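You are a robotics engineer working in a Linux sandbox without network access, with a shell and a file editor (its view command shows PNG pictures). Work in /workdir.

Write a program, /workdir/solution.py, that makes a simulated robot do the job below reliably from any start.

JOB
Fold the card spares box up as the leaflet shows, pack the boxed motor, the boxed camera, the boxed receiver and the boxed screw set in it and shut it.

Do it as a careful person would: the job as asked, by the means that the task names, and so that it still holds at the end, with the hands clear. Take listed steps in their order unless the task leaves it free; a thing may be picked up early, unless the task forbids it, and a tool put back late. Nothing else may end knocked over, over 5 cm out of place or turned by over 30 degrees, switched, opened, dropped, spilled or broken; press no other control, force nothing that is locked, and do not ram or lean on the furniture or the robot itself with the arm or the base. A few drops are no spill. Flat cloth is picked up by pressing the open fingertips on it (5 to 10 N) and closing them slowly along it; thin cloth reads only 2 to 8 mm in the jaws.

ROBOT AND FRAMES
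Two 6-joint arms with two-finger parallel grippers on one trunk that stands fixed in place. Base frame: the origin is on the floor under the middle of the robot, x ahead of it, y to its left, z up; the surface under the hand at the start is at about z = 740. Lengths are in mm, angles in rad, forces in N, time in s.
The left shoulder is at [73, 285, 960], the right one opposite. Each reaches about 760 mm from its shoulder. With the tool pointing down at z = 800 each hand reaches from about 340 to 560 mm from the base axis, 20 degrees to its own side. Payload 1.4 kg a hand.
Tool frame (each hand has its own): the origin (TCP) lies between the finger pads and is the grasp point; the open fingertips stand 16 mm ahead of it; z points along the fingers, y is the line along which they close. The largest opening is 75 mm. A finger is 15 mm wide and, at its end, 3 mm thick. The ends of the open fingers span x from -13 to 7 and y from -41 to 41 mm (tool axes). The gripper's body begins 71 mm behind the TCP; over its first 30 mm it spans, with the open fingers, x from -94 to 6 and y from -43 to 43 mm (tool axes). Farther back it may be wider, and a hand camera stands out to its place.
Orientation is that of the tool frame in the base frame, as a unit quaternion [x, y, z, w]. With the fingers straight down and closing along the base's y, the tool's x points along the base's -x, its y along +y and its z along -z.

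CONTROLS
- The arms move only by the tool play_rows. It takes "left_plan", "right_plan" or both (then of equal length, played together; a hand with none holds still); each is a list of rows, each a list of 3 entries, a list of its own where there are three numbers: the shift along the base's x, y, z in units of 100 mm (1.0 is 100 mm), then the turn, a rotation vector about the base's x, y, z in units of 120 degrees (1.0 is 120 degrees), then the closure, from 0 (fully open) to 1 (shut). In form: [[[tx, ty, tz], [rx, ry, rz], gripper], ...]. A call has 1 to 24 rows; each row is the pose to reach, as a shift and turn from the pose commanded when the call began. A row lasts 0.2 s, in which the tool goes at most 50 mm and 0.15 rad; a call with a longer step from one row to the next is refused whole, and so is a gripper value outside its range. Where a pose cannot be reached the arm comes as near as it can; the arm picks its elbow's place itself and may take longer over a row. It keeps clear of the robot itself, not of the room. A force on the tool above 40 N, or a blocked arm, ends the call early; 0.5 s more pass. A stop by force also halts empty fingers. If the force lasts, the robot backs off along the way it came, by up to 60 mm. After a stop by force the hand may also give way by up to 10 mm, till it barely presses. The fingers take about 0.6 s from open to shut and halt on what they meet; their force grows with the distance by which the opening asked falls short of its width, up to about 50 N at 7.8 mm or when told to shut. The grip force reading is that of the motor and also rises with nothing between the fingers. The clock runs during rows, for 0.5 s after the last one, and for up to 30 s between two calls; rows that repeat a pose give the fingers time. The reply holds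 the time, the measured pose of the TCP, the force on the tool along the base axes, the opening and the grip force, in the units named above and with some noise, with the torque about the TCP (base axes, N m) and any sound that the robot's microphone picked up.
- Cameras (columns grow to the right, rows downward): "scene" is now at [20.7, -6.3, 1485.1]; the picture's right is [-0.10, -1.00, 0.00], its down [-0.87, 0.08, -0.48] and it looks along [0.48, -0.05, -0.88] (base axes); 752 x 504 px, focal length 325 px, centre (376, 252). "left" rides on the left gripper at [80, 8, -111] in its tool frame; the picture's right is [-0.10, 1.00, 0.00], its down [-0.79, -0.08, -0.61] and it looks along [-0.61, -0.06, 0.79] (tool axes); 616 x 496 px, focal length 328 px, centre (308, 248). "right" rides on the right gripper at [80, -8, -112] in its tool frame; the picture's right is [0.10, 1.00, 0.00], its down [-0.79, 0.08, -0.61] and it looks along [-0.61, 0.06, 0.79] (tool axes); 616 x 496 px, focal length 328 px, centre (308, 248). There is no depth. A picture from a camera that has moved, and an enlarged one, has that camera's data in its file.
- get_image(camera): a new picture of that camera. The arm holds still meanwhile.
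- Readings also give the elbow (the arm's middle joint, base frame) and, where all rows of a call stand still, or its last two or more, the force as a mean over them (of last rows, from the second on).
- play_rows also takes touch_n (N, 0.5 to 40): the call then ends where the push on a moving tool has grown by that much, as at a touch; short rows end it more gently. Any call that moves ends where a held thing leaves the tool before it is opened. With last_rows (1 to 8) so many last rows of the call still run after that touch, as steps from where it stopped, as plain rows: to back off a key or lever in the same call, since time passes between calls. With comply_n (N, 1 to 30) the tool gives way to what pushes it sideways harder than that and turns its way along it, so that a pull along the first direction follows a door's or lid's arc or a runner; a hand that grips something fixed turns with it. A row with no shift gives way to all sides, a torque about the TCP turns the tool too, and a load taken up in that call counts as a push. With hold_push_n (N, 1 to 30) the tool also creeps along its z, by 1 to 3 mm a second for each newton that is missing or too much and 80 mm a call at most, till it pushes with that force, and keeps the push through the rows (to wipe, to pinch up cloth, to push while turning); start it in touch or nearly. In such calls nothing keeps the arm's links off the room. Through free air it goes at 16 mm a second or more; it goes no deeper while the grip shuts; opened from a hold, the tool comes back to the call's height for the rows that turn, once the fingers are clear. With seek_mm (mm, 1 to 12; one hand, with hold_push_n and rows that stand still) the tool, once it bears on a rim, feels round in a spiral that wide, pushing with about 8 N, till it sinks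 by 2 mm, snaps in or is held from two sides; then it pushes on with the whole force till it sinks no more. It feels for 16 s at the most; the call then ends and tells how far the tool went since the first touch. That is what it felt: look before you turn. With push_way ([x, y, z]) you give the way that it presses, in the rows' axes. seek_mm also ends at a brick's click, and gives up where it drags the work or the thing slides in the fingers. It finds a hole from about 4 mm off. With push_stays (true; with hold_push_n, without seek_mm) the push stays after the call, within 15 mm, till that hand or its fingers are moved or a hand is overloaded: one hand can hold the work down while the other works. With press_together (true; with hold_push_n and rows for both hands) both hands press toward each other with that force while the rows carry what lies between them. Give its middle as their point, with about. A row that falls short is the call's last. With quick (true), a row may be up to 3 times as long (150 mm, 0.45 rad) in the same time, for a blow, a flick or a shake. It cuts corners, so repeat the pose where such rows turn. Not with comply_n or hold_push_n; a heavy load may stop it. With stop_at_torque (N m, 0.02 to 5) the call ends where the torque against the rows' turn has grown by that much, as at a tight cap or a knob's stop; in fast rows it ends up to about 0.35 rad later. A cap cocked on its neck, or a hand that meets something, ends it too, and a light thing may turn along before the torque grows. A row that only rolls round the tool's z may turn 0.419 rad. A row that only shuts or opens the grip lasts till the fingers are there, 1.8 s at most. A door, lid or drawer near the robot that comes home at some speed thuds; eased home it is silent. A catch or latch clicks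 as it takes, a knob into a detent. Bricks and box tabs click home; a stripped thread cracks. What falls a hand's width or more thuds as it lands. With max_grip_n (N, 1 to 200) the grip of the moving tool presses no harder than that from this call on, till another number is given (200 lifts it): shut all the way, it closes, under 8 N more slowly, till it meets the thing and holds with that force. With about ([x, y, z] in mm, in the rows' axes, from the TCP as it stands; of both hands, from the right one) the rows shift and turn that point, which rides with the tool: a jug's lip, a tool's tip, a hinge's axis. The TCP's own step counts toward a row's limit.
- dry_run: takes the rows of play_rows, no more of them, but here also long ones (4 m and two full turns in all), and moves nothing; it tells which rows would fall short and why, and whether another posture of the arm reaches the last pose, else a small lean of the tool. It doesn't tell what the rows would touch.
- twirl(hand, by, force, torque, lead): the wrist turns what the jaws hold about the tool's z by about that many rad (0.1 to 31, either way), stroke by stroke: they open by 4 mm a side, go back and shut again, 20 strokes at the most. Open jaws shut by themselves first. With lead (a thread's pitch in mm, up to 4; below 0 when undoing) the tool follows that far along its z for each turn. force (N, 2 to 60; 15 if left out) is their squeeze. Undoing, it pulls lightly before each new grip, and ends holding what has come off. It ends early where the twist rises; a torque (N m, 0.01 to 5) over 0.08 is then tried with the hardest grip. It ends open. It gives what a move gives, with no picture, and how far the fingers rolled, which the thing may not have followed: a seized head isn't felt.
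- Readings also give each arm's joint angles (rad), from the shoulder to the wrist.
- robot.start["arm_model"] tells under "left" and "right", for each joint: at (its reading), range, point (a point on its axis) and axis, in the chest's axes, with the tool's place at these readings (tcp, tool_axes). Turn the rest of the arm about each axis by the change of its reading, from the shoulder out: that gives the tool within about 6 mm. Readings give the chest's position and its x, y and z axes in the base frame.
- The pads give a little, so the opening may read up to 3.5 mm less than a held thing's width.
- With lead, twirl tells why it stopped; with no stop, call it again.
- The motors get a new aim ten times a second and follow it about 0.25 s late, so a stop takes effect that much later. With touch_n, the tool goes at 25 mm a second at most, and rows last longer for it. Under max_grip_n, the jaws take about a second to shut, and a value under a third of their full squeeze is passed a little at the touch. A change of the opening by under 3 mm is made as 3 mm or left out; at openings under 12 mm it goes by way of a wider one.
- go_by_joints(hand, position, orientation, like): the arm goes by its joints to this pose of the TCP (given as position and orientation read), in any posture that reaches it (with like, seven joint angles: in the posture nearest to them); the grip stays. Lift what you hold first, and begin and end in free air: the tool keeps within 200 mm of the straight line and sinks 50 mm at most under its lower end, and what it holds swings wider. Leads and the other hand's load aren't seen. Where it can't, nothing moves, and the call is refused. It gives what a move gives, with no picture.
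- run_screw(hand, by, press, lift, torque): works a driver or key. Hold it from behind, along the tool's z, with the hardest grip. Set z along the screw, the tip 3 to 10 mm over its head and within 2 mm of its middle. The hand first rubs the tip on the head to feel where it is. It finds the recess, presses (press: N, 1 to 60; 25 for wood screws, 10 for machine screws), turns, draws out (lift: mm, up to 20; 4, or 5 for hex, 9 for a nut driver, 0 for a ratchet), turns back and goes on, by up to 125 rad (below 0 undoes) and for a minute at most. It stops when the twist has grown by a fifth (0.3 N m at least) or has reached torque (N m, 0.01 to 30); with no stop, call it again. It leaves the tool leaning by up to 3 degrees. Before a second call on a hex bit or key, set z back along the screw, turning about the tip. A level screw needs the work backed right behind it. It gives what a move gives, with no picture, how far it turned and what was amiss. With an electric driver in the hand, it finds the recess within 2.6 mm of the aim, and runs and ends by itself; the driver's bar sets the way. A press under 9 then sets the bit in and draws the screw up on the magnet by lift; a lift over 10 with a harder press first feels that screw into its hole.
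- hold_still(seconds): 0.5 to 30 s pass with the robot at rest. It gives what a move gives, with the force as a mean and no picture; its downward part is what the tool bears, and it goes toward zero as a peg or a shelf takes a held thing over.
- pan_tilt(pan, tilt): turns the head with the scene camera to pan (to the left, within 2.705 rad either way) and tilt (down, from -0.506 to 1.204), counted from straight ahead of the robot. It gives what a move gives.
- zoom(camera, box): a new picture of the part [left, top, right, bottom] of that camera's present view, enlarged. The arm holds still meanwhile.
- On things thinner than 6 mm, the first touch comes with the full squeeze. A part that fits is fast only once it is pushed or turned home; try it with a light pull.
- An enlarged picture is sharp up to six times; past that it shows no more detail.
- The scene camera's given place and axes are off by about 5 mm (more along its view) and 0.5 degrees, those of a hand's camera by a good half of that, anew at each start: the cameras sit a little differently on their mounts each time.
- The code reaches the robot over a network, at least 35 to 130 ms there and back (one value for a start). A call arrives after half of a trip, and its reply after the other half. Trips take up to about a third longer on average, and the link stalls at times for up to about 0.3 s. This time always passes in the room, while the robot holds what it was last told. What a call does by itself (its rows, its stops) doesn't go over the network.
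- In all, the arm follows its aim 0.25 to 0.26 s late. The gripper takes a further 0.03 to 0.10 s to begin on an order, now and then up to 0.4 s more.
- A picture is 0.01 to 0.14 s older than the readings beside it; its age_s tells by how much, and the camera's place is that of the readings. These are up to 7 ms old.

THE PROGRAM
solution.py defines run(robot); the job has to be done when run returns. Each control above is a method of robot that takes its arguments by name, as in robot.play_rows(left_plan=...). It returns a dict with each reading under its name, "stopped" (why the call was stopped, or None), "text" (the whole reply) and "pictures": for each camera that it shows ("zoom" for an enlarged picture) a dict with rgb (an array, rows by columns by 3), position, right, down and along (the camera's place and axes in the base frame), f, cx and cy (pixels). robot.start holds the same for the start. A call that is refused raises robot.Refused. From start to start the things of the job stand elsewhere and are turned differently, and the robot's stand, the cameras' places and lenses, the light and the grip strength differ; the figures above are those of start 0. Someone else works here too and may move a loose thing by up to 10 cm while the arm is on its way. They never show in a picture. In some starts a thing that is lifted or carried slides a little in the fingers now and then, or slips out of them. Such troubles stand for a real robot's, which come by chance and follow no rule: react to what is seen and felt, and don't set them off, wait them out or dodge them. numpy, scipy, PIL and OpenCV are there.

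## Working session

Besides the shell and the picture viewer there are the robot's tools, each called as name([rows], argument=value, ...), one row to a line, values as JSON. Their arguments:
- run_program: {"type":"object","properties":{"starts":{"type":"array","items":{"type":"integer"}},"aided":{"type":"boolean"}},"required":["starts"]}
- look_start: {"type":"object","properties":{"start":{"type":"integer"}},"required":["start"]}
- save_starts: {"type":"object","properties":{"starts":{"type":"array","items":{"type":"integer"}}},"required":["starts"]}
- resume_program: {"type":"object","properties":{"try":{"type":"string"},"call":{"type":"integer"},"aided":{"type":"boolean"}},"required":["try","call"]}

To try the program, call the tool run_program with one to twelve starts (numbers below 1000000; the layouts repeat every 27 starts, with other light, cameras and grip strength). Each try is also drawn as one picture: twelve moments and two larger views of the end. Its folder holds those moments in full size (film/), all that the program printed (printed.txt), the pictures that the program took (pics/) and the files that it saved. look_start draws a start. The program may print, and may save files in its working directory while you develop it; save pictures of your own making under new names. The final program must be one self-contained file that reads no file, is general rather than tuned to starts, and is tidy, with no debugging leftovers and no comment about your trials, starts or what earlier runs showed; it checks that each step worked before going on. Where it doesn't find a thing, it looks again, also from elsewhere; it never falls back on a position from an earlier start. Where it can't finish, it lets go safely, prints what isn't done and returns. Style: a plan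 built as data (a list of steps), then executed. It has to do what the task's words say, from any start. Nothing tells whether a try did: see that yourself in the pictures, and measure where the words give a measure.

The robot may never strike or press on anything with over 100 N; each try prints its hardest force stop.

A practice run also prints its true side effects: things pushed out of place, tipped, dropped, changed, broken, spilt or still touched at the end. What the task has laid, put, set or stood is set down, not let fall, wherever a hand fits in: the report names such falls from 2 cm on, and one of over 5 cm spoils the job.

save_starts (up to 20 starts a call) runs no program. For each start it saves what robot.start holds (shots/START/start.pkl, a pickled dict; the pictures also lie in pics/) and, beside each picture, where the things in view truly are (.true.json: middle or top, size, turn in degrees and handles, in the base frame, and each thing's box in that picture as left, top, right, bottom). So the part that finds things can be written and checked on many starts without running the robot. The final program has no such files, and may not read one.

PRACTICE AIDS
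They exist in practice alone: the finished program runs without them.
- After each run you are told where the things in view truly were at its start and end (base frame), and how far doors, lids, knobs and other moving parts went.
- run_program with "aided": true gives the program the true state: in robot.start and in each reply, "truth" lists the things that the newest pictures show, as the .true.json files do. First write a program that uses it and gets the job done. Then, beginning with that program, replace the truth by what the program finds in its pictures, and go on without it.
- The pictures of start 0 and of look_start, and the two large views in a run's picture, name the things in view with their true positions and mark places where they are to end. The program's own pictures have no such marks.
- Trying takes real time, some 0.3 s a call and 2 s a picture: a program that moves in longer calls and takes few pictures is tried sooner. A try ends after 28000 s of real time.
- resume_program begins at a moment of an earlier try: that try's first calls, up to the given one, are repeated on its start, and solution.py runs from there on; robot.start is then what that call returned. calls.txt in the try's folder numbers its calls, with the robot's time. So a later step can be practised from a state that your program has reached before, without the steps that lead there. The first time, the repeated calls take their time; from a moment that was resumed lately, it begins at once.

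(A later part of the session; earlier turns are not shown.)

```bash
cd /workdir && cat src/25_box.py src/30_vision.py
```

```text
# ---------------------------------------------------------------- the box
# Box coordinates: u from the front wall toward the lid, v to the left, w up from the table.

CARD = 3.0
HINGE_LEVEL = 1.5


def both_halves(half):
    return half + [(u, -v) for u, v in half[::-1]]


# Panel: (panel that it hangs on, middle of its crease, way out from the crease, outline when flat).
PANELS = {
    "base": (None, (0, 0), (1, 0), both_halves([(76.5, 96.5), (-76.5, 96.5)])),
    "front wall": ("base", (-76.5, 0), (-1, 0), both_halves([(-76.5, 98.3), (-121.7, 98.3)])),
    "wall top": ("front wall", (-121.7, 0), (-1, 0), both_halves([(-121.7, 94.4), (-128.6, 94.4)])),
    "inner wall": ("wall top", (-128.6, 0), (-1, 0), both_halves(
        [(-128.6, 94.1), (-172.4, 91.4), (-172.4, 71), (-175.4, 69.5), (-175.4, 37.5), (-172.4, 36)])),
    "back wall": ("base", (76.5, 0), (1, 0), both_halves([(122.7, 97.2), (76.5, 97.2)])),
    "lid": ("back wall", (122.7, 0), (1, 0), both_halves([(265.3, 93.2), (122.7, 93.2)])),
    "tuck": ("lid", (265.3, 0), (1, 0), both_halves([(303, 76.3), (265.3, 87.6)])),
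}
for _hand, _s in SIDE.items():
    for _name, _parent, (_u, _v), (_du, _dv), _outline in [
        ("side", "base", (0, 96.5), (0, 1), [(73.3, 96.5), (73.3, 142.1), (-73.3, 142.1), (-73.3, 96.5)]),
        ("front ear", _hand + " side", (-73.3, 120), (-1, 0),
         [(-73.3, 100.2), (-73.3, 140.3), (-112.5, 140.3), (-132.7, 130.3), (-132.7, 100.2)]),
        ("back ear", _hand + " side", (73.3, 120), (1, 0),
         [(126.2, 100.2), (126.2, 130.3), (106.5, 140.3), (73.3, 140.3), (73.3, 100.2)]),
        ("wing", "lid", (207, 91.5), (0, 1), [(260, 91.5), (245, 129.8), (169.3, 129.8), (152, 120.8), (139, 111),
                                             (130, 100), (127.5, 91.5)]),
    ]:
        PANELS[_hand + " " + _name] = (_parent, (_u, _s * _v), (_du, _s * _dv),
                                      [(u, _s * v) for u, v in _outline][::int(_s)])


FLAPS = [panel for panel in PANELS if panel != "base"]


class Box:
    """Where the box lies, and by how many degrees each crease is folded."""

    def __init__(self, middle, heading, folds=None, pitch=0.0):
        self.middle, self.heading, self.pitch = np.array(middle, float), heading, pitch
        self.folds = dict(folds or dict.fromkeys(FLAPS, 0.0))
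        self.R = rz(heading)
        base, foot = self.R @ ry(-rad(pitch)), vec(-78, 0, 0)
        self.placings = {"base": (base, vec(*middle, TABLE) + (self.R - base) @ foot)}

    @classmethod
    def of(cls, numbers):
        return cls(numbers[:2], rad(numbers[2]), dict(zip(FLAPS, numbers[4:])), numbers[3])

    def numbers(self):
        return vec(*self.middle, deg(self.heading), self.pitch, *(self.folds[panel] for panel in FLAPS))

    def folded(self, panel, angle):
        return Box(self.middle, self.heading, {**self.folds, panel: angle}, self.pitch)

    def moved(self, middle, heading):
        return Box(middle, heading, self.folds, self.pitch)

    def pitched(self, angle):
        """The box tipped forward over the foot of its front wall."""
        return Box(self.middle, self.heading, self.folds, angle)

    def placing(self, panel):
        """Turn and shift that take a panel's flat coordinates to where it is."""
        if panel not in self.placings:
            parent, crease, (du, dv), _ = PANELS[panel]
            R, p = self.placing(parent)
            turned = R @ expm(vec(dv, -du, 0) * rad(self.folds[panel]))
            self.placings[panel] = turned, p + (R - turned) @ vec(*crease, HINGE_LEVEL)
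        return self.placings[panel]

    def at(self, u, v, w, panel="base"):
        R, p = self.placing(panel)
        return p + R @ vec(u, v, w)

    def crease(self, panel):
        """A panel's own frame: its crease's middle, the way out, the crease's axis, and its inner face's normal."""
        R, p = self.placing(panel)
        out = vec(*PANELS[panel][2], 0)
        return p + R @ vec(*PANELS[panel][1], HINGE_LEVEL), R @ out, R @ np.cross(out, Z), R[:, 2]

    def pinch(self, panel, along, radius, skew, side):
        """Pose of fingers that hold a panel by its faces; skew leans the hand along the crease."""
        middle, out, axis, _ = self.crease(panel)
        return middle + along * axis + radius * out, frame(-np.cos(rad(skew)) * out - np.sin(rad(skew)) * axis, side * axis)



class Tray:
    """The square tray that holds the parts."""

    HALF, FLOOR, RIM = 100.0, 4.0, 10.0

    def __init__(self, middle, heading):
        self.middle, self.heading = np.array(middle, float), heading

    def at(self, u, v, w):
        return vec(*self.middle, TABLE) + rz(self.heading) @ vec(u, v, w)

    def gap(self, point):
        """How far a point is from the tray, seen from above."""
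        return norm(np.maximum(np.abs(rz(-self.heading) @ (point - self.at(0, 0, 0)))[:2] - self.HALF, 0))

    def left_rim(self):
        return max(self.at(u, v, 0)[1] for u in (-self.HALF, self.HALF) for v in (-self.HALF, self.HALF))
# ---------------------------------------------------------------- seeing the flat blank

HALF_OUTLINE = [
    (303, 76.3), (265.5, 87.6), (265.5, 93.2), (259, 93.2), (245, 129.8), (169.3, 129.8), (152, 120.8),
    (139, 111), (130, 100), (128, 93.2), (122.7, 93.2), (122.7, 97.2), (73.3, 97.2), (73.3, 100.2),
    (126.2, 100.2), (126.2, 130.3), (106.5, 140.3), (73.3, 140.3), (73.3, 142.1), (-73.3, 142.1),
    (-73.3, 140.3), (-112.5, 140.3), (-132.7, 130.3), (-132.7, 100.2), (-73.3, 100.2), (-73.3, 98.3),
    (-123, 98.3), (-123, 94.4), (-172.4, 91.4), (-172.4, 71), (-175.4, 69.5), (-175.4, 37.5), (-172.4, 36)]
OUTLINE = np.array(HALF_OUTLINE + [(u, -v) for u, v in HALF_OUTLINE[::-1]])


class Camera:
    """A picture with the pinhole that took it; the columns of R are right, down and along."""

    def __init__(self, rgb, p, R, f, centre):
        self.rgb, self.p, self.R, self.f, self.centre = rgb, p, R, f, centre

    @classmethod
    def of(cls, picture):
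        axes = np.column_stack([picture["right"], picture["down"], picture["along"]])
        return cls(np.asarray(picture["rgb"]), np.array(picture["position"], float), expm(logm(axes)),
                   float(picture["f"]), vec(picture["cx"], picture["cy"]))

    def placed(self, p, R):
        return Camera(self.rgb, p, R, self.f, self.centre)

    def nudged(self, x):
        return self.placed(self.p + x[3:], expm(x[:3]) @ self.R)

    def project(self, points):
        local = (points - self.p) @ self.R
        return self.centre + self.f * local[..., :2] / np.maximum(local[..., 2:], 1.0)

    def plan_view(self, image, corner, size, scale, z):
        """The image as seen from above on the level z; rows run along x, columns along y."""
        x, y = np.meshgrid(*(c + np.arange(0, s, scale) for c, s in zip(corner, size)), indexing="ij")
        pixels = self.project(np.stack([x, y, np.full(x.shape, z)], -1)).astype(np.float32) - 0.5
        return cv2.remap(image, pixels[..., 0], pixels[..., 1], cv2.INTER_LINEAR, borderMode=cv2.BORDER_REPLICATE)

    def blocked(self):
        """Where the picture shows the black hands, with a margin."""
        value = cv2.blur(self.rgb.max(2), (3, 3))
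        dark = (value < 0.36 * np.percentile(value, 97)).astype(np.uint8)
        return cv2.dilate(cv2.morphologyEx(dark, cv2.MORPH_OPEN, np.ones((7, 7))), np.ones((9, 9)))


def sample(image, pixels, order=1, outside=0.0):
    return map_coordinates(image, [pixels[..., 1] - 0.5, pixels[..., 0] - 0.5], order=order, cval=outside)


def outline_points(middle, angle):
    """Points along the flat blank's rim, their outward normals, and which of them face a slit."""
    points, normals = [], []
    for a, b in zip(OUTLINE, np.roll(OUTLINE, -1, 0)):
        length = norm(b - a)
        along = (b - a) / length
        for t in np.linspace(1.5, length - 1.5, int(length / 3) if length > 8 else 0):
            points.append([*(a + t * along), CARD])
            normals.append([along[1], -along[0], 0])
    points, normals = np.array(points), np.array(normals)
    slit = (np.abs(np.abs(points[:, 1]) - 99) < 2.5) & (np.abs(normals[:, 1]) > 0.99)
    return points @ rz(angle).T + vec(*middle, TABLE), normals @ rz(angle).T, slit


def image_normals(camera, points, tangents, outward):
    pixels = camera.project(points)
    t = camera.project(points + tangents) - pixels
    n = np.stack([t[:, 1], -t[:, 0]], 1) / np.maximum(np.linalg.norm(t, axis=1), 1e-9)[:, None]
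    return pixels, n * np.sign(np.sum(n * (camera.project(points + outward) - pixels), 1))[:, None]


def find_edges(image, blocked, pixels, normals, reach, least):
    """Offset along each normal to the steepest fall in brightness, and whether there is one."""
    steps = np.arange(-reach, reach + 0.1, 0.5)
    spots = pixels[:, None] + normals[:, None] * steps[None, :, None]
    fall = -np.gradient(sample(image, spots), axis=1) * (1 - sample(blocked, spots, 0, 1))
    fall[:, [0, -1]] = 0
    row, best = np.arange(len(pixels)), np.clip(fall.argmax(1), 1, len(steps) - 2)
    a, b, c = fall[row, best - 1], fall[row, best], fall[row, best + 1]
    offset = steps[best] + 0.25 * np.clip((a - c) / (a - 2 * b + c - 1e-9), -2, 2)
    return offset, (b > least) & (a > 0) & (c > 0)


def robust_step(jacobian, offsets, prior, wide, narrow):
    """Least squares that gives outliers less and less say; also the information matrix."""
    x = np.zeros(jacobian.shape[1])
    for scale in np.geomspace(wide, narrow, 8):
        weight = (1 + ((offsets - jacobian @ x) / scale) ** 2) ** -1.5
        information = jacobian.T @ (jacobian * weight[:, None]) + prior
        x = np.linalg.solve(information, jacobian.T @ (weight * offsets))
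    return x, information


def log_blue(camera, blur):
    return cv2.GaussianBlur(np.log(camera.rgb[..., 2].astype(np.float32) + 15), (0, 0), blur)


def search_blank(camera):
    """Rough middle and heading of the flat blank in a picture of the scene camera."""
    scale, corner, half = 3.0, vec(-120, -560), 112
    view = camera.plan_view(log_blue(camera, 1.0), corner, (1110, 1350), scale, TABLE + CARD)
    view = np.clip(view, np.percentile(view, 99) - 0.75, None)
    best = (-np.inf, None, None)
    for angle in rad(np.arange(-60, 61, 2.5)):
        inside = np.zeros((2 * half + 1, 2 * half + 1), np.float32)
        polygon = OUTLINE @ rz(angle)[:2, :2].T / scale + half
        cv2.fillPoly(inside, [np.round(polygon[:, ::-1]).astype(np.int32)], 1)
        template = inside - cv2.GaussianBlur(inside, (0, 0), 4)
        _, score, _, (col, row) = cv2.minMaxLoc(cv2.matchTemplate(view, template, cv2.TM_CCORR))
        if score > best[0]:
            best = (score, corner + scale * vec(row + half, col + half), angle)
    return best[1:]


def search_camera(camera, pivot, middle, angle):
    """Rough pose of a hand camera that may be turned by some degrees about the fingertips."""
    points, normals, slit = outline_points(middle, angle)
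    points, normals = points[~slit][::3], normals[~slit][::3]
    image, blocked = log_blue(camera, 1.5), camera.blocked()
    random = np.random.default_rng(0)
    mean, spread = np.zeros(6), np.diag(np.r_[rad([4.5, 4.5, 3]), 8, 8, 6] ** 2)

    def candidate(x):
        return camera.placed(pivot + expm(x[:3]) @ (camera.p - pivot) + x[3:], expm(x[:3]) @ camera.R)

    for gap in (14, 10, 7, 5, 3.5):
        pairs = np.array([points - gap * normals, points + gap * normals])
        tried = random.multivariate_normal(mean, spread, 1200)
        pixels = np.array([candidate(x).project(pairs) for x in tried])
        value, seen = sample(image, pixels, 0), sample(blocked, pixels, 0, 1).max(1) == 0
        score = np.sum(seen * (np.clip(value[:, 0] - value[:, 1], 0, 0.35) - 0.1), 1)
        elite = tried[np.argsort(-score)[:40]]
        mean, spread = elite.mean(0), 1.5 * np.cov(elite.T)
    return candidate(mean)


def fit_camera(camera, middle, angle, reaches=(14, 9, 6, 4, 3, 3)):
    """Camera pose that lays the blank's rim on its edges, its covariance and the count of hits."""
    points, normals, slit = outline_points(middle, angle)
    tangents, blocked = np.cross(Z, normals), camera.blocked()
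    coarse = log_blue(camera, 2.0)
    fine = cv2.GaussianBlur(camera.rgb[..., 2].astype(np.float32), (0, 0), 0.7)
    probes = np.diag([1e-4] * 3 + [1e-2] * 3)
    for reach in reaches:
        pixels, n = image_normals(camera, points, tangents, normals)
        if reach > 6:
            offsets, found = find_edges(coarse, blocked, pixels, n, reach, 0.015)
            found &= ~slit
        else:
            offsets, found = find_edges(fine, blocked, pixels, n, reach, 4.0)
        jacobian = np.stack([np.sum((camera.nudged(d).project(points) - pixels) * n, 1) / d.sum() for d in probes], 1)
        x, information = robust_step(jacobian[found], offsets[found], np.diag([1.0] * 3 + [1e-3] * 3),
                                     reach / 2, max(reach / 15, 0.4))
        camera = camera.nudged(x)
    hits = int(np.sum(np.abs(offsets - jacobian @ x)[found] < 0.6))
    return camera, np.linalg.inv(information), hits
```

```bash
cd /workdir && cat src/35_track.py src/40_calib.py
```

```text
# ---------------------------------------------------------------- seeing the folded box

def card_mesh():
    """The panels' corners with their owners, and faces as (owner, corners, outward normal, is a cut edge)."""
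    corners, owners, faces = [], [], []
    for owner, (panel, (_, _, _, outline)) in enumerate(PANELS.items()):
        count, ring, grown = len(outline), len(corners) + np.arange(len(outline)), np.array(outline, float)
        creases = [PANELS[flap][1:3] for flap in FLAPS if panel in (flap, PANELS[flap][0])]
        for pair in np.c_[np.arange(count), np.roll(np.arange(count), -1)]:
            ends = np.array(outline)[pair]
            normal = np.cross(unit(vec(*ends[1] - ends[0], 0)), Z)
            if all(np.abs((ends - middle) @ out).max() > 2 for middle, out in creases):
                faces.append((owner, np.r_[ring[pair], ring[pair[::-1]] + count], normal, True))
                grown[pair] -= 0.4 * normal[:2]
            else:
                grown[pair] += 1.0 * normal[:2]
        faces += [(owner, ring, -Z, False), (owner, ring + count, Z, False)]
        corners += [(u, v, w) for w in (0, CARD) for u, v in grown]
        owners += [owner] * 2 * count
    return np.array(corners), np.array(owners), faces


CORNERS, CORNER_OWNER, FACES = card_mesh()
FACE_OWNER, FACE_CORNER, FACE_NORMAL, FACE_CUT = (
    np.array(column) for column in zip(*[(owner, ring[0], normal, cut) for owner, ring, normal, cut in FACES]))
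FIRST_CORNER = np.searchsorted(CORNER_OWNER, np.arange(len(PANELS)))


def box_corners(box):
    """All corners where they are, and each panel's turn and shift."""
    R, p = (np.array(column) for column in zip(*map(box.placing, PANELS)))
    return np.einsum("nij,nj->ni", R[CORNER_OWNER], CORNERS) + p[CORNER_OWNER], R, p


def painting_order(eye, points, pixels, R, p):
    """Each panel's place in an order in which none is painted before one that it hides."""
    normals = R[:, :, 2] * np.sign(np.sum((eye - p) * R[:, :, 2], 1))[:, None]
    over = points @ normals.T - np.sum((p + HINGE_LEVEL * R[:, :, 2]) * normals, 1)
    low, high = np.minimum.reduceat(pixels, FIRST_CORNER), np.maximum.reduceat(pixels, FIRST_CORNER)
    overlap = np.all((low[:, None] < high[None]) & (low[None] < high[:, None]), 2)
    hides = overlap & (np.maximum.reduceat(over, FIRST_CORNER) > 3) & (np.minimum.reduceat(over, FIRST_CORNER).T < -3)
    waiting, order = hides.sum(1), np.zeros(len(p), int)
    for place in range(len(p)):
        panel = waiting.argmin()
        order[panel], waiting[panel] = place, 99
        waiting -= hides[:, panel]
    return order


LOOKS = dict(table=(0, -0.55), cut=(-0.15, -1.0), up=(0.3, 0), inside=(0.27, -0.45), outside=(0.15, -0.6))
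GAIN = vec(1.0, 0.3)
UNDER_LID = np.array([panel not in ("front wall", "wall top") for panel in PANELS])


class View:
    """A scene picture, laid out on the table's level, in two tones: how little it is like wood, and how bright."""

    def __init__(self, camera, points, margin, hidden=()):
        self.eye, self.corner = camera.p, np.zeros(2)
        spots = self.spots(points)
        self.corner = np.floor(spots.min(0) - margin)
        self.size = (8 * np.ceil((np.ptp(spots, axis=0) + 2 * margin) / 8)).astype(int)
        level = np.log(camera.rgb.astype(np.float32) + 8)
        tones = np.dstack([level[..., 2] - level[..., 0], level[..., 2]]) * GAIN.astype(np.float32)
        self.tones = camera.plan_view(tones, self.corner, self.size, 1.0, TABLE)
        inside = np.pad(np.ones(np.subtract(tones.shape[:2], 2), np.float32), 1)
        self.free = camera.plan_view(inside, self.corner, self.size, 1.0, TABLE)
        for shape in hidden:
            cv2.fillConvexPoly(self.free, cv2.convexHull(self.pixels(shape)), 0.0, shift=4)
        self.levels = {}

    def spots(self, points):
        """Where the camera sees points against the table."""
        depth = np.maximum(self.eye[2] - points[:, 2:], 50.0)
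        return self.eye[:2] + (points[:, :2] - self.eye[:2]) * (self.eye[2] - TABLE) / depth - self.corner

    def pixels(self, points):
        return np.ascontiguousarray(np.round(16 * self.spots(points)[:, ::-1]), np.int32)

    def paint(self, box):
        points, R, p = box_corners(box)
        pixels = self.pixels(points)
        normals = np.einsum("nij,nj->ni", R[FACE_OWNER], FACE_NORMAL)
        facing = np.flatnonzero(np.sum((self.eye - points[FACE_CORNER]) * normals, 1) > 0)
        inner = np.sum((self.eye - p) * R[:, :, 2], 1, keepdims=True) > 0
        upright = np.where(inner, LOOKS["inside"], LOOKS["outside"])
        tones = upright + (LOOKS["up"] - upright) * np.maximum(np.where(inner, 1, -1) * R[:, 2:, 2], -0.2)
        tones[:, 1] -= UNDER_LID * inner[:, 0] * np.interp(box.folds["back wall"] + box.folds["lid"], (85, 120), (0, 1.2))
        tones = ((np.where(FACE_CUT[:, None], LOOKS["cut"], tones[FACE_OWNER]) - LOOKS["table"]) * GAIN * 200 + 128).tolist()
        image = np.full((*self.size, 2), 128, np.uint8)
        order = painting_order(self.eye, points, pixels, R, p)
        for face in facing[np.argsort(order[FACE_OWNER[facing]], kind="stable")]:
            cv2.fillPoly(image, [pixels[FACES[face][1]]], tones[face], shift=4)
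        return image

    @staticmethod
    def detail(image, scale):
        """What is left of an image between grains of this size and five times that."""
        while scale > 1:
            image, scale = cv2.resize(image, None, fx=0.5, fy=0.5, interpolation=cv2.INTER_LINEAR), scale // 2
        image = image.astype(np.float32)
        return image - cv2.GaussianBlur(image, (9, 9), 2.0)

    def seen(self, scale):
        if scale not in self.levels:
            free = cv2.erode(self.free[scale // 2::scale, scale // 2::scale], np.ones((5, 5)))
            self.levels[scale] = np.clip(200 * self.detail(self.tones, scale), -45, 45), np.dstack([free, free])
        return self.levels[scale]

    def misfit(self, box, scale):
        seen, free = self.seen(scale)
        return ((self.detail(self.paint(box), scale) - seen) * free).ravel()


# Per number of a box: the step that moves an edge by about a millimetre, and how far it is usually off.
NUMBERS = ["x", "y", "heading", "pitch", *FLAPS]
STEP = vec(*({"x": 1, "y": 1, "heading": 0.3, "pitch": 0.5, "back wall": 0.5, "lid": 0.6, "front wall": 0.9}.get(name, 1.5)
             for name in NUMBERS))
DOUBT = vec(*({"x": 8, "y": 8, "heading": 3, "pitch": 3, "back wall": 3, "lid": 2, "wall top": 2, "inner wall": 2}.get(name, 5)
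              for name in NUMBERS))
NOISE = {2: 1500.0, 4: 800.0, 8: 400.0}
LOCKED = {"front wall": 90, "wall top": 80, "inner wall": 100, "left side": 90, "right side": 90, "left front ear": 90, "right front ear": 90}


class Fit:
    """The search for the box that, painted, looks most like a view."""

    def __init__(self, view, expected, fixed):
        self.view, self.mean, self.x = view, expected.numbers(), expected.numbers()
        self.free = np.array([name not in fixed for name in NUMBERS])

    def cost(self, x, scale):
        misfit = self.view.misfit(Box.of(x), scale)
        return misfit @ misfit / NOISE[scale] + 2 * np.log1p(((x - self.mean) / DOUBT) ** 2).sum()

    def choose(self, candidates, scale):
        self.x = min([self.x, *candidates], key=lambda x: self.cost(x, scale))

    def shift(self, turns, reach, scale):
        """Try the box, turned by so many degrees, at all places within reach."""
        seen, free = self.view.seen(scale)
        count, candidates = reach // scale, []
        padded = np.pad(seen * free, ((count, count), (count, count), (0, 0)))
        for turn in turns:
            x = self.x + turn * np.eye(len(NUMBERS))[2]
            match = cv2.matchTemplate(padded, self.view.detail(self.view.paint(Box.of(x)), scale), cv2.TM_CCORR)
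            x[:2] += (np.array(np.unravel_index(match.argmax(), match.shape)) - count) * scale
            candidates.append(x)
        self.choose(candidates, scale)

    def swing(self, panel, scale):
        """Try a panel at all angles."""
        which = self.free & (np.array(NUMBERS) == panel)
        if which.any():
            low, high = (-15, 125) if "ear" in panel else (-2, 100)
            self.choose([np.where(which, angle, self.x) for angle in np.arange(low, high, STEP[which][0] * scale)], scale)

    def refine(self, scale, rounds):
        probes = np.diag(STEP * scale * 0.4)[self.free]
        for _ in range(rounds):
            slopes = np.array([self.view.misfit(Box.of(self.x + d), scale) - self.view.misfit(Box.of(self.x - d), scale)
                               for d in probes]) / 2
            pull = 2 * probes / (DOUBT ** 2 + (self.x - self.mean) ** 2)
            curvature = slopes @ slopes.T / NOISE[scale] + pull @ probes.T
            slope = slopes @ self.view.misfit(Box.of(self.x), scale) / NOISE[scale] + pull @ (self.x - self.mean)
            step = -np.linalg.solve(curvature, slope) @ probes
            self.choose([self.x + share * step for share in (0.5, 1, 2, 4)], scale)

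    def solve(self):
        self.shift((-8, -4, 0, 4, 8), 32, 4)
        self.refine(8, 1)
        self.refine(4, 2)
        for panel in FLAPS:
            if panel not in ("wall top", "inner wall"):
                self.swing(panel, 4)
        self.refine(4, 1)
        self.refine(2, 3)
        return Box.of(self.x)
# ---------------------------------------------------------------- finding the blank, calibrating the arms

# Wrist pitch, swing and roll (degrees) of the views from which a hand looks at the blank.
CALIBRATION_VIEWS = [(85, 0, 0), (75, 25, 60), (55, -15, 100), (95, -25, 45), (60, 0, 0), (95, 25, -45),
                     (55, 15, -100), (75, -25, -60), (90, 0, -90), (70, 20, 0), (90, 0, 90), (70, -20, 0)]


def rest_pose(hand):
    return vec(300, 345 * SIDE[hand], 985), ry(rad(-12)) @ DOWN, 0.0


def park(rig, hands=HANDS):
    rig.travel({hand: rest_pose(hand) for hand in hands})


def blank_corners(middle, angle, margin=25):
    grown = OUTLINE + margin * np.sign(OUTLINE)
    return np.c_[grown, np.zeros(len(grown))] @ rz(angle).T + vec(*middle, TABLE)


def find_blank(rig):
    """Middle and heading of the flat blank; levels the scene camera on it."""
    wide = rig.overview([(x, y, TABLE) for x in (120, 820) for y in (-250, 500)])
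    middle, angle = search_blank(wide)
    close = rig.overview(blank_corners(middle, angle))
    fitted, _, hits = fit_camera(close, middle, angle)
    if hits < 250:
        return None
    rig.scene = rig.scene.placed(fitted.p, fitted.R)
    return middle, angle


def viewpoint(arm, target, pitch, swing, roll):
    """A pose with these wrist angles from which the hand camera sees target, or None."""
    toward = unit((target - arm.base) * vec(1, 1, 0))
    R = rz(np.arctan2(toward[1], toward[0])) @ ry(rad(pitch)) @ rz(rad(swing)) @ rx(rad(roll)) @ TOOL_AT_ZERO
    sight = R @ arm.mount[1] @ unit([0, -0.22, 1])
    offset = R @ (arm.mount[0] - TCP_TO_TIP)
    if sight[2] > -0.35:
        return None
    tip = target - sight * (105 + offset[2]) / -sight[2] - offset
    for retreat in range(0, 200, 15):
        if slack(arm.joints(tip - retreat * toward, R)) > 0.15:
            return tip - retreat * toward, R, 0.0
    return None


def fit_arm(arm, views):
    """Adapt the arm's errors to views of (joint readings, camera pose, covariance); their misfits."""
    whiteners = []
    for q, p, _, covariance in views:
        _, _, points, axes = chain(arm.hand, q)
        play = np.c_[axes, np.cross(axes, p - points)].T * rad([0.1, 0.04, 0.05, 0.1, 0.1, 0.1])
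        floor = np.diag(np.r_[rad([0.05] * 3), 0.2, 0.2, 0.2] ** 2)
        whiteners.append(np.linalg.inv(np.linalg.cholesky(covariance + play @ play.T + floor)))

    def misfits(x):
        rows = []
        for (q, p, R, _), whitener in zip(views, whiteners):
            lens_p, lens_R = arm.lens(q, arm.ERROR_MEAN + x * arm.ERROR_SPREAD)
            rows.append(whitener @ np.r_[logm(lens_R @ R.T), lens_p - p])
        return np.array(rows)

    x = (arm.error - arm.ERROR_MEAN) / arm.ERROR_SPREAD
    x = least_squares(lambda x: np.r_[misfits(x).ravel(), x], x, loss="soft_l1", f_scale=2.0, max_nfev=15).x
    arm.error = arm.ERROR_MEAN + x * arm.ERROR_SPREAD
    return np.sqrt(np.mean(misfits(x) ** 2, 1))


def calibrate(rig, hand, middle, angle):
    """Look at the flat blank from several sides to learn where the fingertips truly are."""
    arm, views = rig.arm[hand], []
    target = vec(*middle, TABLE) + rz(angle) @ vec(10, 0, 0)
    for angles in CALIBRATION_VIEWS:
        pose = viewpoint(arm, target, *angles)
        if pose is None:
            continue
        rig.travel({hand: pose})
        camera = rig.look(hand)
        if len(views) < 2:
            camera = search_camera(camera, arm.pose()[0], middle, angle)
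        camera, covariance, hits = fit_camera(camera, middle, angle)

        if hits > 110 and np.sqrt(covariance.diagonal()[3:].max()) < 3:
            views.append((arm.q, camera.p, camera.R, covariance))
            misfit = fit_arm(arm, views)
            if len(views) >= 8:
                break
    park(rig, [hand])
    if len(views) < 5 or np.median(misfit) > 2.5:
        raise Failed("the %s hand's camera could not be set against the blank" % hand)
    dbg(hand, "misfit", misfit)
```

```bash
cd /workdir && cat src/50_fold.py
```

```text
# ---------------------------------------------------------------- basic moves

SAFE_HEIGHT = TABLE + 120
FINGER_EDGE = 6.0


def contact(point, R, offset, opening, push=NO_PUSH):
    """The pose that brings the spot at offset (tool axes, from between the fingertips) to point."""
    return point - R @ np.array(offset, float), R, opening, np.array(push, float)


def lifted(pose, height):
    return pose[0] + height * Z, pose[1], pose[2]


def drawn_back(pose, distance):
    return pose[0] - distance * pose[1][:, 2], pose[1], pose[2]


def pushing(pose, push):
    return pose[0], pose[1], pose[2], np.array(push, float)


def reaching_lean(arm, point):
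    """By how many degrees a hand has to lean toward its shoulder to reach so far."""
    return float(np.clip((norm((arm.base - point)[:2]) - 440) / 5.2, 0, 45))


def standing(arm, point, side=None, lean=0.0, camera=None):
    """Fingers down, the hand leaning by lean degrees toward side, and toward its shoulder as far as the reach asks.

    The camera faces the shoulder, or as nearly the given way as the wrist allows.
    """
    home = (arm.base - point) * vec(1, 1, 0)
    slope = np.tan(rad(lean)) * unit(home if side is None else side)
    slope = slope + unit(home) * max(0.0, np.tan(rad(reaching_lean(arm, point))) - slope @ unit(home))
    turn = 0.0 if camera is None else np.arctan2(np.cross(home, camera)[2], home @ camera)
    return frame(-Z - slope, rz(np.clip(turn, -rad(98), rad(98))) @ home)


def approach(rig, goals, height=SAFE_HEIGHT):
    """Go up, across, and down to poses in free air."""
    rig.move({hand: [lifted(rig.goal(hand), max(0.0, height - rig.goal(hand)[0][2]))] for hand in goals}, 120)
    rig.travel({hand: lifted(pose, max(0.0, height - pose[0][2])) for hand, pose in goals.items()})
    rig.travel(goals)


def press_down(rig, poses, force):
    approach(rig, {hand: lifted(pose, 20) for hand, pose in poses.items()})
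    rig.move({hand: [pose] + [pushing(lifted(pose, -3), -share * force * Z) for share in np.linspace(0, 1, 8)]
              for hand, pose in poses.items()}, 30)


def let_up(rig, hands, height=30.0):
    poses = {hand: rig.goal(hand) for hand in hands}
    rig.move({hand: [pose[:3], lifted(pose, height)] for hand, pose in poses.items()}, 50)


def check_grip(rig, hand, thing, least=1.0, most=6.0):
    if not least <= rig.arm[hand].width <= most:
        raise Failed("the %s hand did not get hold of the %s" % (hand, thing))


def hold_pose(box, hand, u, v, lean=22.0, turn=0.0):
    """Both open fingertips on the card, one behind the other, the hand leaning to its own side."""
    s = SIDE[hand]
    R = box.R @ rz(s * rad(turn)) @ rx(-s * rad(lean)) @ frame(-Z, s * Y)
    return contact(box.at(u, v, CARD), R, (FINGER_EDGE, 0, 0), FULL_OPENING)


def turned_about(pose, pivot, turn):
    return pivot + expm(turn) @ (pose[0] - pivot), expm(turn) @ pose[1], *pose[2:]


# ---------------------------------------------------------------- folding

def lay_blank(work):
    """Take the flat blank between two fingertips, by its side edges, and slide it to its place."""
    rig, way = work.rig, way_to(work.box, *work.place("flat"))

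    def merit(u):
        spot = way[0].at(u, -142, 0)
        return min(work.tray.gap(spot), 32) - 0.1 * abs(spot[0] - 400)

    along = max(range(-60, 61, 15), key=merit)

    def fingers(*stages):
        """Each stage is the blank's place, the tips' gap to its edges, their height, their squeeze and their press."""
        paths = {}
        for hand, s in SIDE.items():
            lean = 1.3 * max(reaching_lean(rig.arm[hand], box.at(along, 150 * s, 0)) for box in way)
            R = ry(-rad(lean)) @ rx(s * rad(4)) @ frame(-Z, -X)
            paths[hand] = [contact(box.at(along, s * (145 + gap), height), box.R @ R, (FINGER_EDGE * min(1, lean / 5), 0, 0), 0.0,
                                   box.R @ vec(0, -s * squeeze, -down)) for box, gap, height, squeeze, down in stages]
        return paths

    approach(rig, {hand: poses[0][:3] for hand, poses in fingers((way[0], 10, 15, 0, 0)).items()})
    rig.move(fingers((way[0], 10, -2, 0, 0), (way[0], 10, -2, 0, 2), (way[0], 0, -2, 1.5, 2), (way[0], 0, -2, 5, 2)), 25, rest=1)
    work.see("edges")
    rig.move(fingers(*[(box, 0, 3, 5, 0) for box in way]), 45, rest=2)
    work.see("there")
    rig.move(fingers((way[-1], 0, 0, 4, 0.5), (way[-1], 0, 0, 0, 0.5), (way[-1], 5, 2, 0, 0), (way[-1], 6, 45, 0, 0)), 40)
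    work.box = way[-1]


def prise_sides(work):
    """Get the left fingers under the left side, then bend both sides far enough that they stay off the table."""
    rig, box = work.rig, work.box
    first, second = (FINGER_EDGE, -39, 0), (FINGER_EDGE, 39, 0)

    def fingers(point, offset, lean, yaw=0, roll=0, push=(0, 0, 0)):
        R = box.R @ rz(rad(yaw)) @ ry(rad(roll)) @ rx(-rad(lean)) @ frame(-Z, -Y)
        return contact(box.at(*point), R, offset, FULL_OPENING, box.R @ vec(*push))

    press_down(rig, {"right": hold_pose(box, "right", 27, -115, 26)}, 24)
    approach(rig, {"left": fingers((60, 150, 15), first, -10, -8)})
    push = (0, -6, 0)
    rig.move({"left": [
        fingers((60, 149, 0), first, -10, -8),
        fingers((60, 149, 0), first, -10, -8, 0, (0, 0, -2)),
        fingers((60, 142, 0), first, -10, -8, 0, (0, -2, -2)),
        fingers((60, 142, 0), first, -10, -8, 0, (0, -6, -2)),
        fingers((60, 142, 21), first, -10, -8, 0, push),
        fingers((60, 142, 21), first, -10, -8, -12, push),
        fingers((60, 142, 21), first, -10, 0, -12, push),
        fingers((-18, 142, 5), second, -10, 5, -12, push),
        fingers((-18, 141, 22), (FINGER_EDGE, 39, -17), 0, 5, 0, (0, -4, 0)),
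        fingers((-18, 141, 22), (FINGER_EDGE, 39, -17), 25, 0, 0, (0, -3, 0))]}, 20)

    def arc(angle, force):
        a = rad(angle)
        point = (60, -96.5 + 238.6 * np.cos(a), 238.6 * np.sin(a))
        return fingers(point, (FINGER_EDGE, -39, -min(30, 2 * angle + 8)), np.interp(angle, (6, 18, 30, 68), (25, 35, 35, 15)),
                       -0.25 * (angle - 6), 0, (0, -force * np.sin(a) - np.interp(angle, (6, 20), (2, 0.5)), force * np.cos(a)))

    rig.move({"left": [arc(a, min(1.4, a / 15)) for a in (6, 12, 20, 30, 40, 50, 62)]}, 80, rest=2)
    rig.move({"left": [arc(a, max(0, a - 35) / 25) for a in (56, 50, 42, 30, 18)]}, 80)
    rig.move({"left": [drawn_back(rig.goal("left"), 60)]})

    def raised(tilt, slope, radius, opening):
        a, b = rad(tilt), rad(slope)
        tip = box.at(20, -96.5 + 193 * np.cos(a) + radius * np.cos(b), HINGE_LEVEL + 193 * np.sin(a) + radius * np.sin(b))
        return tip, box.folded("left side", slope).pinch("left side", 0, 0, -28, -1)[1], opening

    rig.travel({"left": raised(15, 32, 75, 60.0)})
    rig.move({"left": [raised(15, 32, 20, 60.0)]}, 60)
    rig.move({"left": [raised(15, 32, 20, 0.0)]}, rest=4)
    check_grip(rig, "left", "left side")
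    let_up(rig, ["right"], 60)
    park(rig, ["right"])
    rig.move({"left": [raised(tilt, slope, 20, 0.0) for tilt, slope in ((15, 38), (8, 45), (0, 55))]}, 60)
    work.box = box.folded("left side", 55).folded("right side", 18)
    work.see("laid")


def swing(work, hand, panel, grip, angles, down=3.0):
    """Turn a pinched panel about its crease through these angles."""
    steps = np.concatenate([np.linspace(a, b, 2 + int(abs(b - a) / 10)) for a, b in zip(angles, angles[1:])])
    work.rig.move({hand: [(*work.box.folded(panel, a).pinch(panel, *grip), 0.0, -down * Z) for a in steps]}, 60, rest=2)


def take_hold(work, hand, panel, grip, angle, opening=30.0):
    rig = work.rig
    pose = (*work.box.folded(panel, angle).pinch(panel, *grip), opening)
    approach(rig, {hand: drawn_back(pose, 45)})
    rig.move({hand: [pose]}, 50)
    rig.move({hand: [(*pose[:2], 0.0)]}, rest=4)
    check_grip(rig, hand, panel)


def scoop(work, hand, panel, grip, width, slope=40.0):
    """Pinch a panel that stands only a little off the table: the lower finger goes under, then the upper one shuts."""
    rig, box = work.rig, work.box
    along, _, skew, side = grip
    edge = box.pinch(panel, along, width, skew, side)[0] - 2.5 * Z
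    _, out, _, normal = box.folded(panel, slope).crease(panel)
    R = box.folded(panel, slope).pinch(panel, *grip)[1]
    depth = min(width - grip[1], (edge[2] - TABLE - 3) / out[2])
    lower, away = edge - depth * out, unit(out * vec(1, 1, 0))

    def jaws(back, opening):
        return lower + back * away + opening / 2 * normal, R, opening

    approach(rig, {hand: jaws(depth + 14, 34.0)})
    rig.move({hand: [jaws(0, 34.0), jaws(0, 11.0)]}, 25, rest=3)
    grip = (along, width - depth, skew, side)
    rig.move({hand: [(*box.folded(panel, slope).pinch(panel, *grip), 0.0)]}, 20, rest=3)
    check_grip(rig, hand, panel)
    work.box = box.folded(panel, slope)
    return grip


def withdraw(rig, hand, poses, speed=80):
    """Lead an opened hand away; card that springs after the fingers can end the first attempt."""
    try:
        rig.move({hand: poses}, speed)
    except Stopped as stop:
        if "left the tool" not in str(stop):
            raise
        rig.move({hand: poses[-1:]}, speed)


def let_go(work, hand, opening=30.0, distance=50.0):
    rig = work.rig
    pose = (*rig.goal(hand)[:2], opening)
    rig.move({hand: [rig.goal(hand)[:3]]})
    withdraw(rig, hand, [pose] * 3 + [drawn_back(pose, distance), lifted(drawn_back(pose, distance), 45)])


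def way_to(box, middle, heading):
    return [box.moved(box.middle + t * (middle - box.middle), box.heading + t * (heading - box.heading))
            for t in np.linspace(0, 1, 5)]


def fold_side(work, panel, grip, place):
    """Card springs back by nearly half, so bend the side far over, twice; then carry the box on by it."""
    angle = work.box.folds[panel]
    if panel == "left side" and min(angle, work.box.folds["right side"]) < 10:
        prise_sides(work)
    elif angle < 40:
        grip = scoop(work, "left", panel, grip, 45.6)
    else:
        take_hold(work, "left", panel, grip, angle)
        work.box = work.box.folded(panel, angle)
    for angles in ((work.box.folds[panel], 147), (147, 100, 147)):
        swing(work, "left", panel, grip, angles)
        work.rig.wait(10)
    swing(work, "left", panel, grip, (147, 85), 1.0)
    carry_by_side(work, panel, grip, place)


def carry_by_side(work, panel, grip, place):
    way = way_to(work.box.folded(panel, 85), *work.place(place))
    work.rig.move({"left": [(*box.pinch(panel, *grip), 0.0) for box in way]}, 50, rest=1)
    work.box = way[-1]
    let_go(work, "left", 36.0)


def set_back(work, panel, grip, place):
    take_hold(work, "left", panel, grip, work.box.folds[panel])
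    carry_by_side(work, panel, grip, place)


def leading_spot(R, normal, depth, opening=0.0):
    """The spot of the fingers, up to depth from their tips, that meets a face first which they push along normal."""
    corners = np.array([(x, y * (opening / 2 + 3 + 0.12 * z), -z) for z in (0, depth) for x in (6, -6 - 0.93 * z)
                        for y in (-1, 1)], float)
    lead = corners @ R.T @ normal
    weight = np.exp((lead - lead.max()) / 2.5)
    spot = weight @ corners / weight.sum()
    return spot + R.T @ normal * (lead.max() - spot @ R.T @ normal)


def fold_ear(work, hand, end):
    rig, box, s = work.rig, work.box, SIDE[hand]
    panel = "%s %s ear" % (hand, end)
    spot = box.at(108, -22 * s, CARD) if end == "back" else box.at(25, -40 * s, CARD)
    holder = standing(rig.arm[OTHER[hand]], spot, box.R @ (-s * Y), 24)
    press_down(rig, {OTHER[hand]: contact(spot, holder, (0, 0, 0), 0.0)}, 12 if end == "back" else 14)
    facing = 1.0 if panel == "left front ear" else -1.0

    def pose(angle, force, gap=0.0):
        middle, out, axis, normal = box.folded(panel, angle).crease(panel)
        camera = facing * box.folded(panel, min(angle, 100)).crease(panel)[1]
        side = box.R @ vec(np.interp(angle, (10, 70), (0.85, 0.15)) if end == "front" else 0.15, s, 0)
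        if facing > 0:
            side = -box.folded(panel, min(angle, 120)).crease(panel)[3] * vec(1, 1, 0)
        R = standing(rig.arm[hand], middle + 40 * out, side, 25, camera)
        height = np.interp(angle, (0, 50, 100), (9, 14, 28))
        lead = R @ leading_spot(R, normal, 42 - height) @ normal
        tip = middle + np.interp(angle, (60, 110), (43, 39)) * out - (CARD / 2 + gap + lead) * normal
        return tip + axis * (TABLE + height - tip[2]) / axis[2], R, 0.0, force * normal

    start = min(box.folds[panel], 60)
    approach(rig, {hand: pose(start, 0, 10)[:3]})
    rig.move({hand: [pose(a, 0.8 + a / 150) for a in np.linspace(start, 50, 5)]}, 40)
    rig.move({hand: [pose(a, 0.8 + a / 150) for a in np.linspace(50, 145, 9)]}, 60, rest=3)
    work.see(panel)
    rig.move({hand: [pose(a, f, gap) for a, f, gap in ((120, 1.5, 0), (95, 0.5, 0), (70, 0, 6))]}, 80)
    let_up(rig, HANDS, 60)
    work.box = work.box.folded(panel, 72)


def rolled(box, front, top, inner):
    return box.folded("front wall", front).folded("wall top", top).folded("inner wall", inner)


def raise_front(work):
    """Tip the box by its right side, put a finger under the front flap, and push the flap up and over."""
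    rig, box = work.rig, work.box
    grip, angle = (15, 26, 10, 1), box.folds["right side"]

    def pin(folds, spot, depth, lean, push):
        R = box.R @ rx(-rad(lean)) @ frame(-Z, -Y)
        point = rolled(box, *folds).at(*spot, 0, "inner wall")
        edge = (FINGER_EDGE * np.cos(rad(min(sum(folds), 90))), (3 + 0.12 * depth) * min(1, sum(folds) / 45), -depth)
        return contact(point, R, edge * vec(1, np.sign(R[:, 1] @ box.R[:, 0]), 1), 0.0, box.R @ vec(*push))

    take_hold(work, "right", "right side", grip, angle)
    held = rig.goal("right")
    rig.move({"right": [turned_about(held, box.at(270, 0, 0), box.R[:, 1] * rad(8))]}, 40)
    under = pin((11, 4, 4), (-155, 83), 14, 38, (0, 0, 0))
    approach(rig, {"left": (under[0] + box.R @ vec(0, 45, 8), *under[1:])})
    rig.move({"left": [under]}, 40)
    work.see("under")
    rig.move({"right": [turned_about(held, box.at(270, 0, 0), box.R[:, 1] * rad(2))]}, 30)
    let_go(work, "right")
    box = box.moved(box.middle - box.R[:2, :2] @ vec(4, 6), box.heading)
    work.see("rests")
    hold = hold_pose(box, "right", 10, -25, 27, 10)
    approach(rig, {"right": lifted(hold, 30)})
    rig.move({"right": [lifted(hold, 12)] + [pushing(hold, -20 * share * Z) for share in np.linspace(0, 1, 8)],
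              "left": [under] + [pushing(under, box.R @ vec(0, -4, 2) * share) for share in np.linspace(0.3, 1, 8)]}, 30)
    work.see("held")
    rig.move({"left": [pin((20, 8, 8), (-155, 92.5), 18, 38, (1.5, -4, 5)),
                       pin((35, 10, 10), (-158, 92.5), 24, 38, (3.5, -3, 4))]}, 40)
    work.see("35")
    rig.move({"left": [pin((50, 10, 10), (-162, 92.5), 26, 38, (5, -1.5, 2.5)),
                       pin((70, 10, 10), (-162, 72), 0, 35, (5.5, 0, 0))]}, 40)
    work.see("70")
    rig.move({"left": [pin((88, 15, 15), (-162, 70), 0, 30, (8, 0, -3)),
                       pin((90, 30, 30), (-162, 70), 0, 25, (7, 0, -9))]}, 40, rest=3)
    work.see("over")
    rig.move({"left": [pin((75, 35, 35), (-162, 70), 0, 25, (3, 0, -5)), pin((45, 20, 20), (-162, 70), 0, 25, (0, 0, 0)),
                       pin((30, 20, 20), (-175, 80), 0, 25, (0, 0, 0))]}, 60)
    let_up(rig, HANDS, 60)
    work.box = rolled(box, 45, 20, 20)


def straighten_sides(work):
    """Push both sides upright from outside."""
    rig, box = work.rig, work.box

    def finger(hand, angle, force):
        s, panel = SIDE[hand], hand + " side"
        point = box.folded(panel, angle).at(-10, 130 * s, 0, panel)
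        R = standing(rig.arm[hand], point, box.R @ (s * Y), 30)
        normal = box.folded(panel, angle).crease(panel)[3]
        return contact(point, R, leading_spot(R, normal, 10), 0.0, force * normal)

    approach(rig, {hand: finger(hand, 55, 0)[:3] for hand in HANDS})
    rig.move({hand: [finger(hand, 80, 1), finger(hand, 95, 3)] for hand in HANDS}, 25, rest=12)
    work.see("upright")
    rig.move({hand: [finger(hand, 62, 0)] for hand in HANDS}, 30)
    let_up(rig, HANDS, 60)
    work.box = box.folded("left side", 85).folded("right side", 85)


def roll_front(work):
    """Push the inner wall over with one finger, squeeze it against the front wall, and press its tabs into the slots."""
    rig, box = work.rig, work.box

    def finger(folds, opening, push, gap=0.0):
        total = sum(folds)
        R = box.R @ ry(rad(np.interp(total, (55, 100), (7, -4)))) @ rx(-rad(33)) @ frame(-Z, Y)
        far = np.sign(R[:, 1] @ box.R[:, 0])
        edge = np.interp(total, (60, 90), (1, 0))
        spot = (FINGER_EDGE, far * (opening / 2 + np.interp(total, (60, 90, 170, 190), (4.5, 3, 3, 0))), -13 * edge)
        point = rolled(box, *folds).at(-163 - 9.4 * edge, 25, -gap, "inner wall")
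        return contact(point, R, spot, opening, box.R @ vec(push[0], 0, push[1]))

    start = [box.folds[panel] for panel in ("front wall", "wall top", "inner wall")]
    press_down(rig, {"right": hold_pose(box, "right", 45, -50, 30, 5)}, 20)
    approach(rig, {"left": finger(start, 4, (0, 0), 12)[:3]})
    rig.move({"left": [finger(start, 4, (0, 0)), finger((70, 2, 1), 24, (1, 0)), finger((88, 5, 3), 50, (2.5, 0)),
                       finger((91, 14, 8), 50, (6, -2))]}, 40, rest=1)
    work.see("113")
    rig.move({"left": [finger((91, 35, 9), 50, (4.2, -4.2)), finger((90, 55, 12), 50, (2.4, -5.6))]}, 30, rest=1)
    work.see("157")
    rig.move({"left": [finger((90, 70, 20), 50, (0.5, -7)), finger((90, 78, 35), 48, (-1, -6.5))]}, 30, rest=1)
    work.see("203")
    rig.move({"left": [finger((90, 82, 50), 37, (-1, -5.5)), finger((90, 82, 65), 29, (-1, -4.5))]}, 25, rest=1)
    work.see("237")

    def clamp(u, lean, opening, down, twist=0.0):
        return box.at(u, 24, 17), box.R @ ry(rad(lean)) @ rx(-rad(33)) @ frame(-Z, Y), opening, box.R @ vec(-twist, 0, -down)

    rig.move({"left": [clamp(-68, -2, 31.0, 1)]}, 25)
    rig.move({"left": [clamp(-68, -2, 0.0, 0)]}, rest=3)
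    rig.move({"left": [clamp(-75, -2, 0.0, 0)]}, 25, rest=1)
    work.see("shut")
    let_up(rig, ["right"], 60)
    park(rig, ["right"])
    work.see("alone")
    rig.move({"left": [clamp(-75, 1, 0.0, 8, 2), clamp(-75, 7, 0.0, 13, 6), clamp(-75, 14, 0.0, 16, 9)]}, 20, rest=3)
    work.see("leant")
    free = lifted(clamp(-75, 8, 36.0, 0), 5)
    withdraw(rig, "left", [clamp(-75, 12, 0.0, 8, 5), clamp(-75, 9, 0.0, 2, 1), (*free[:2], 0.0), free, free, free, drawn_back(free, 50)])
    work.box = rolled(box, 90, 90, 90)
```

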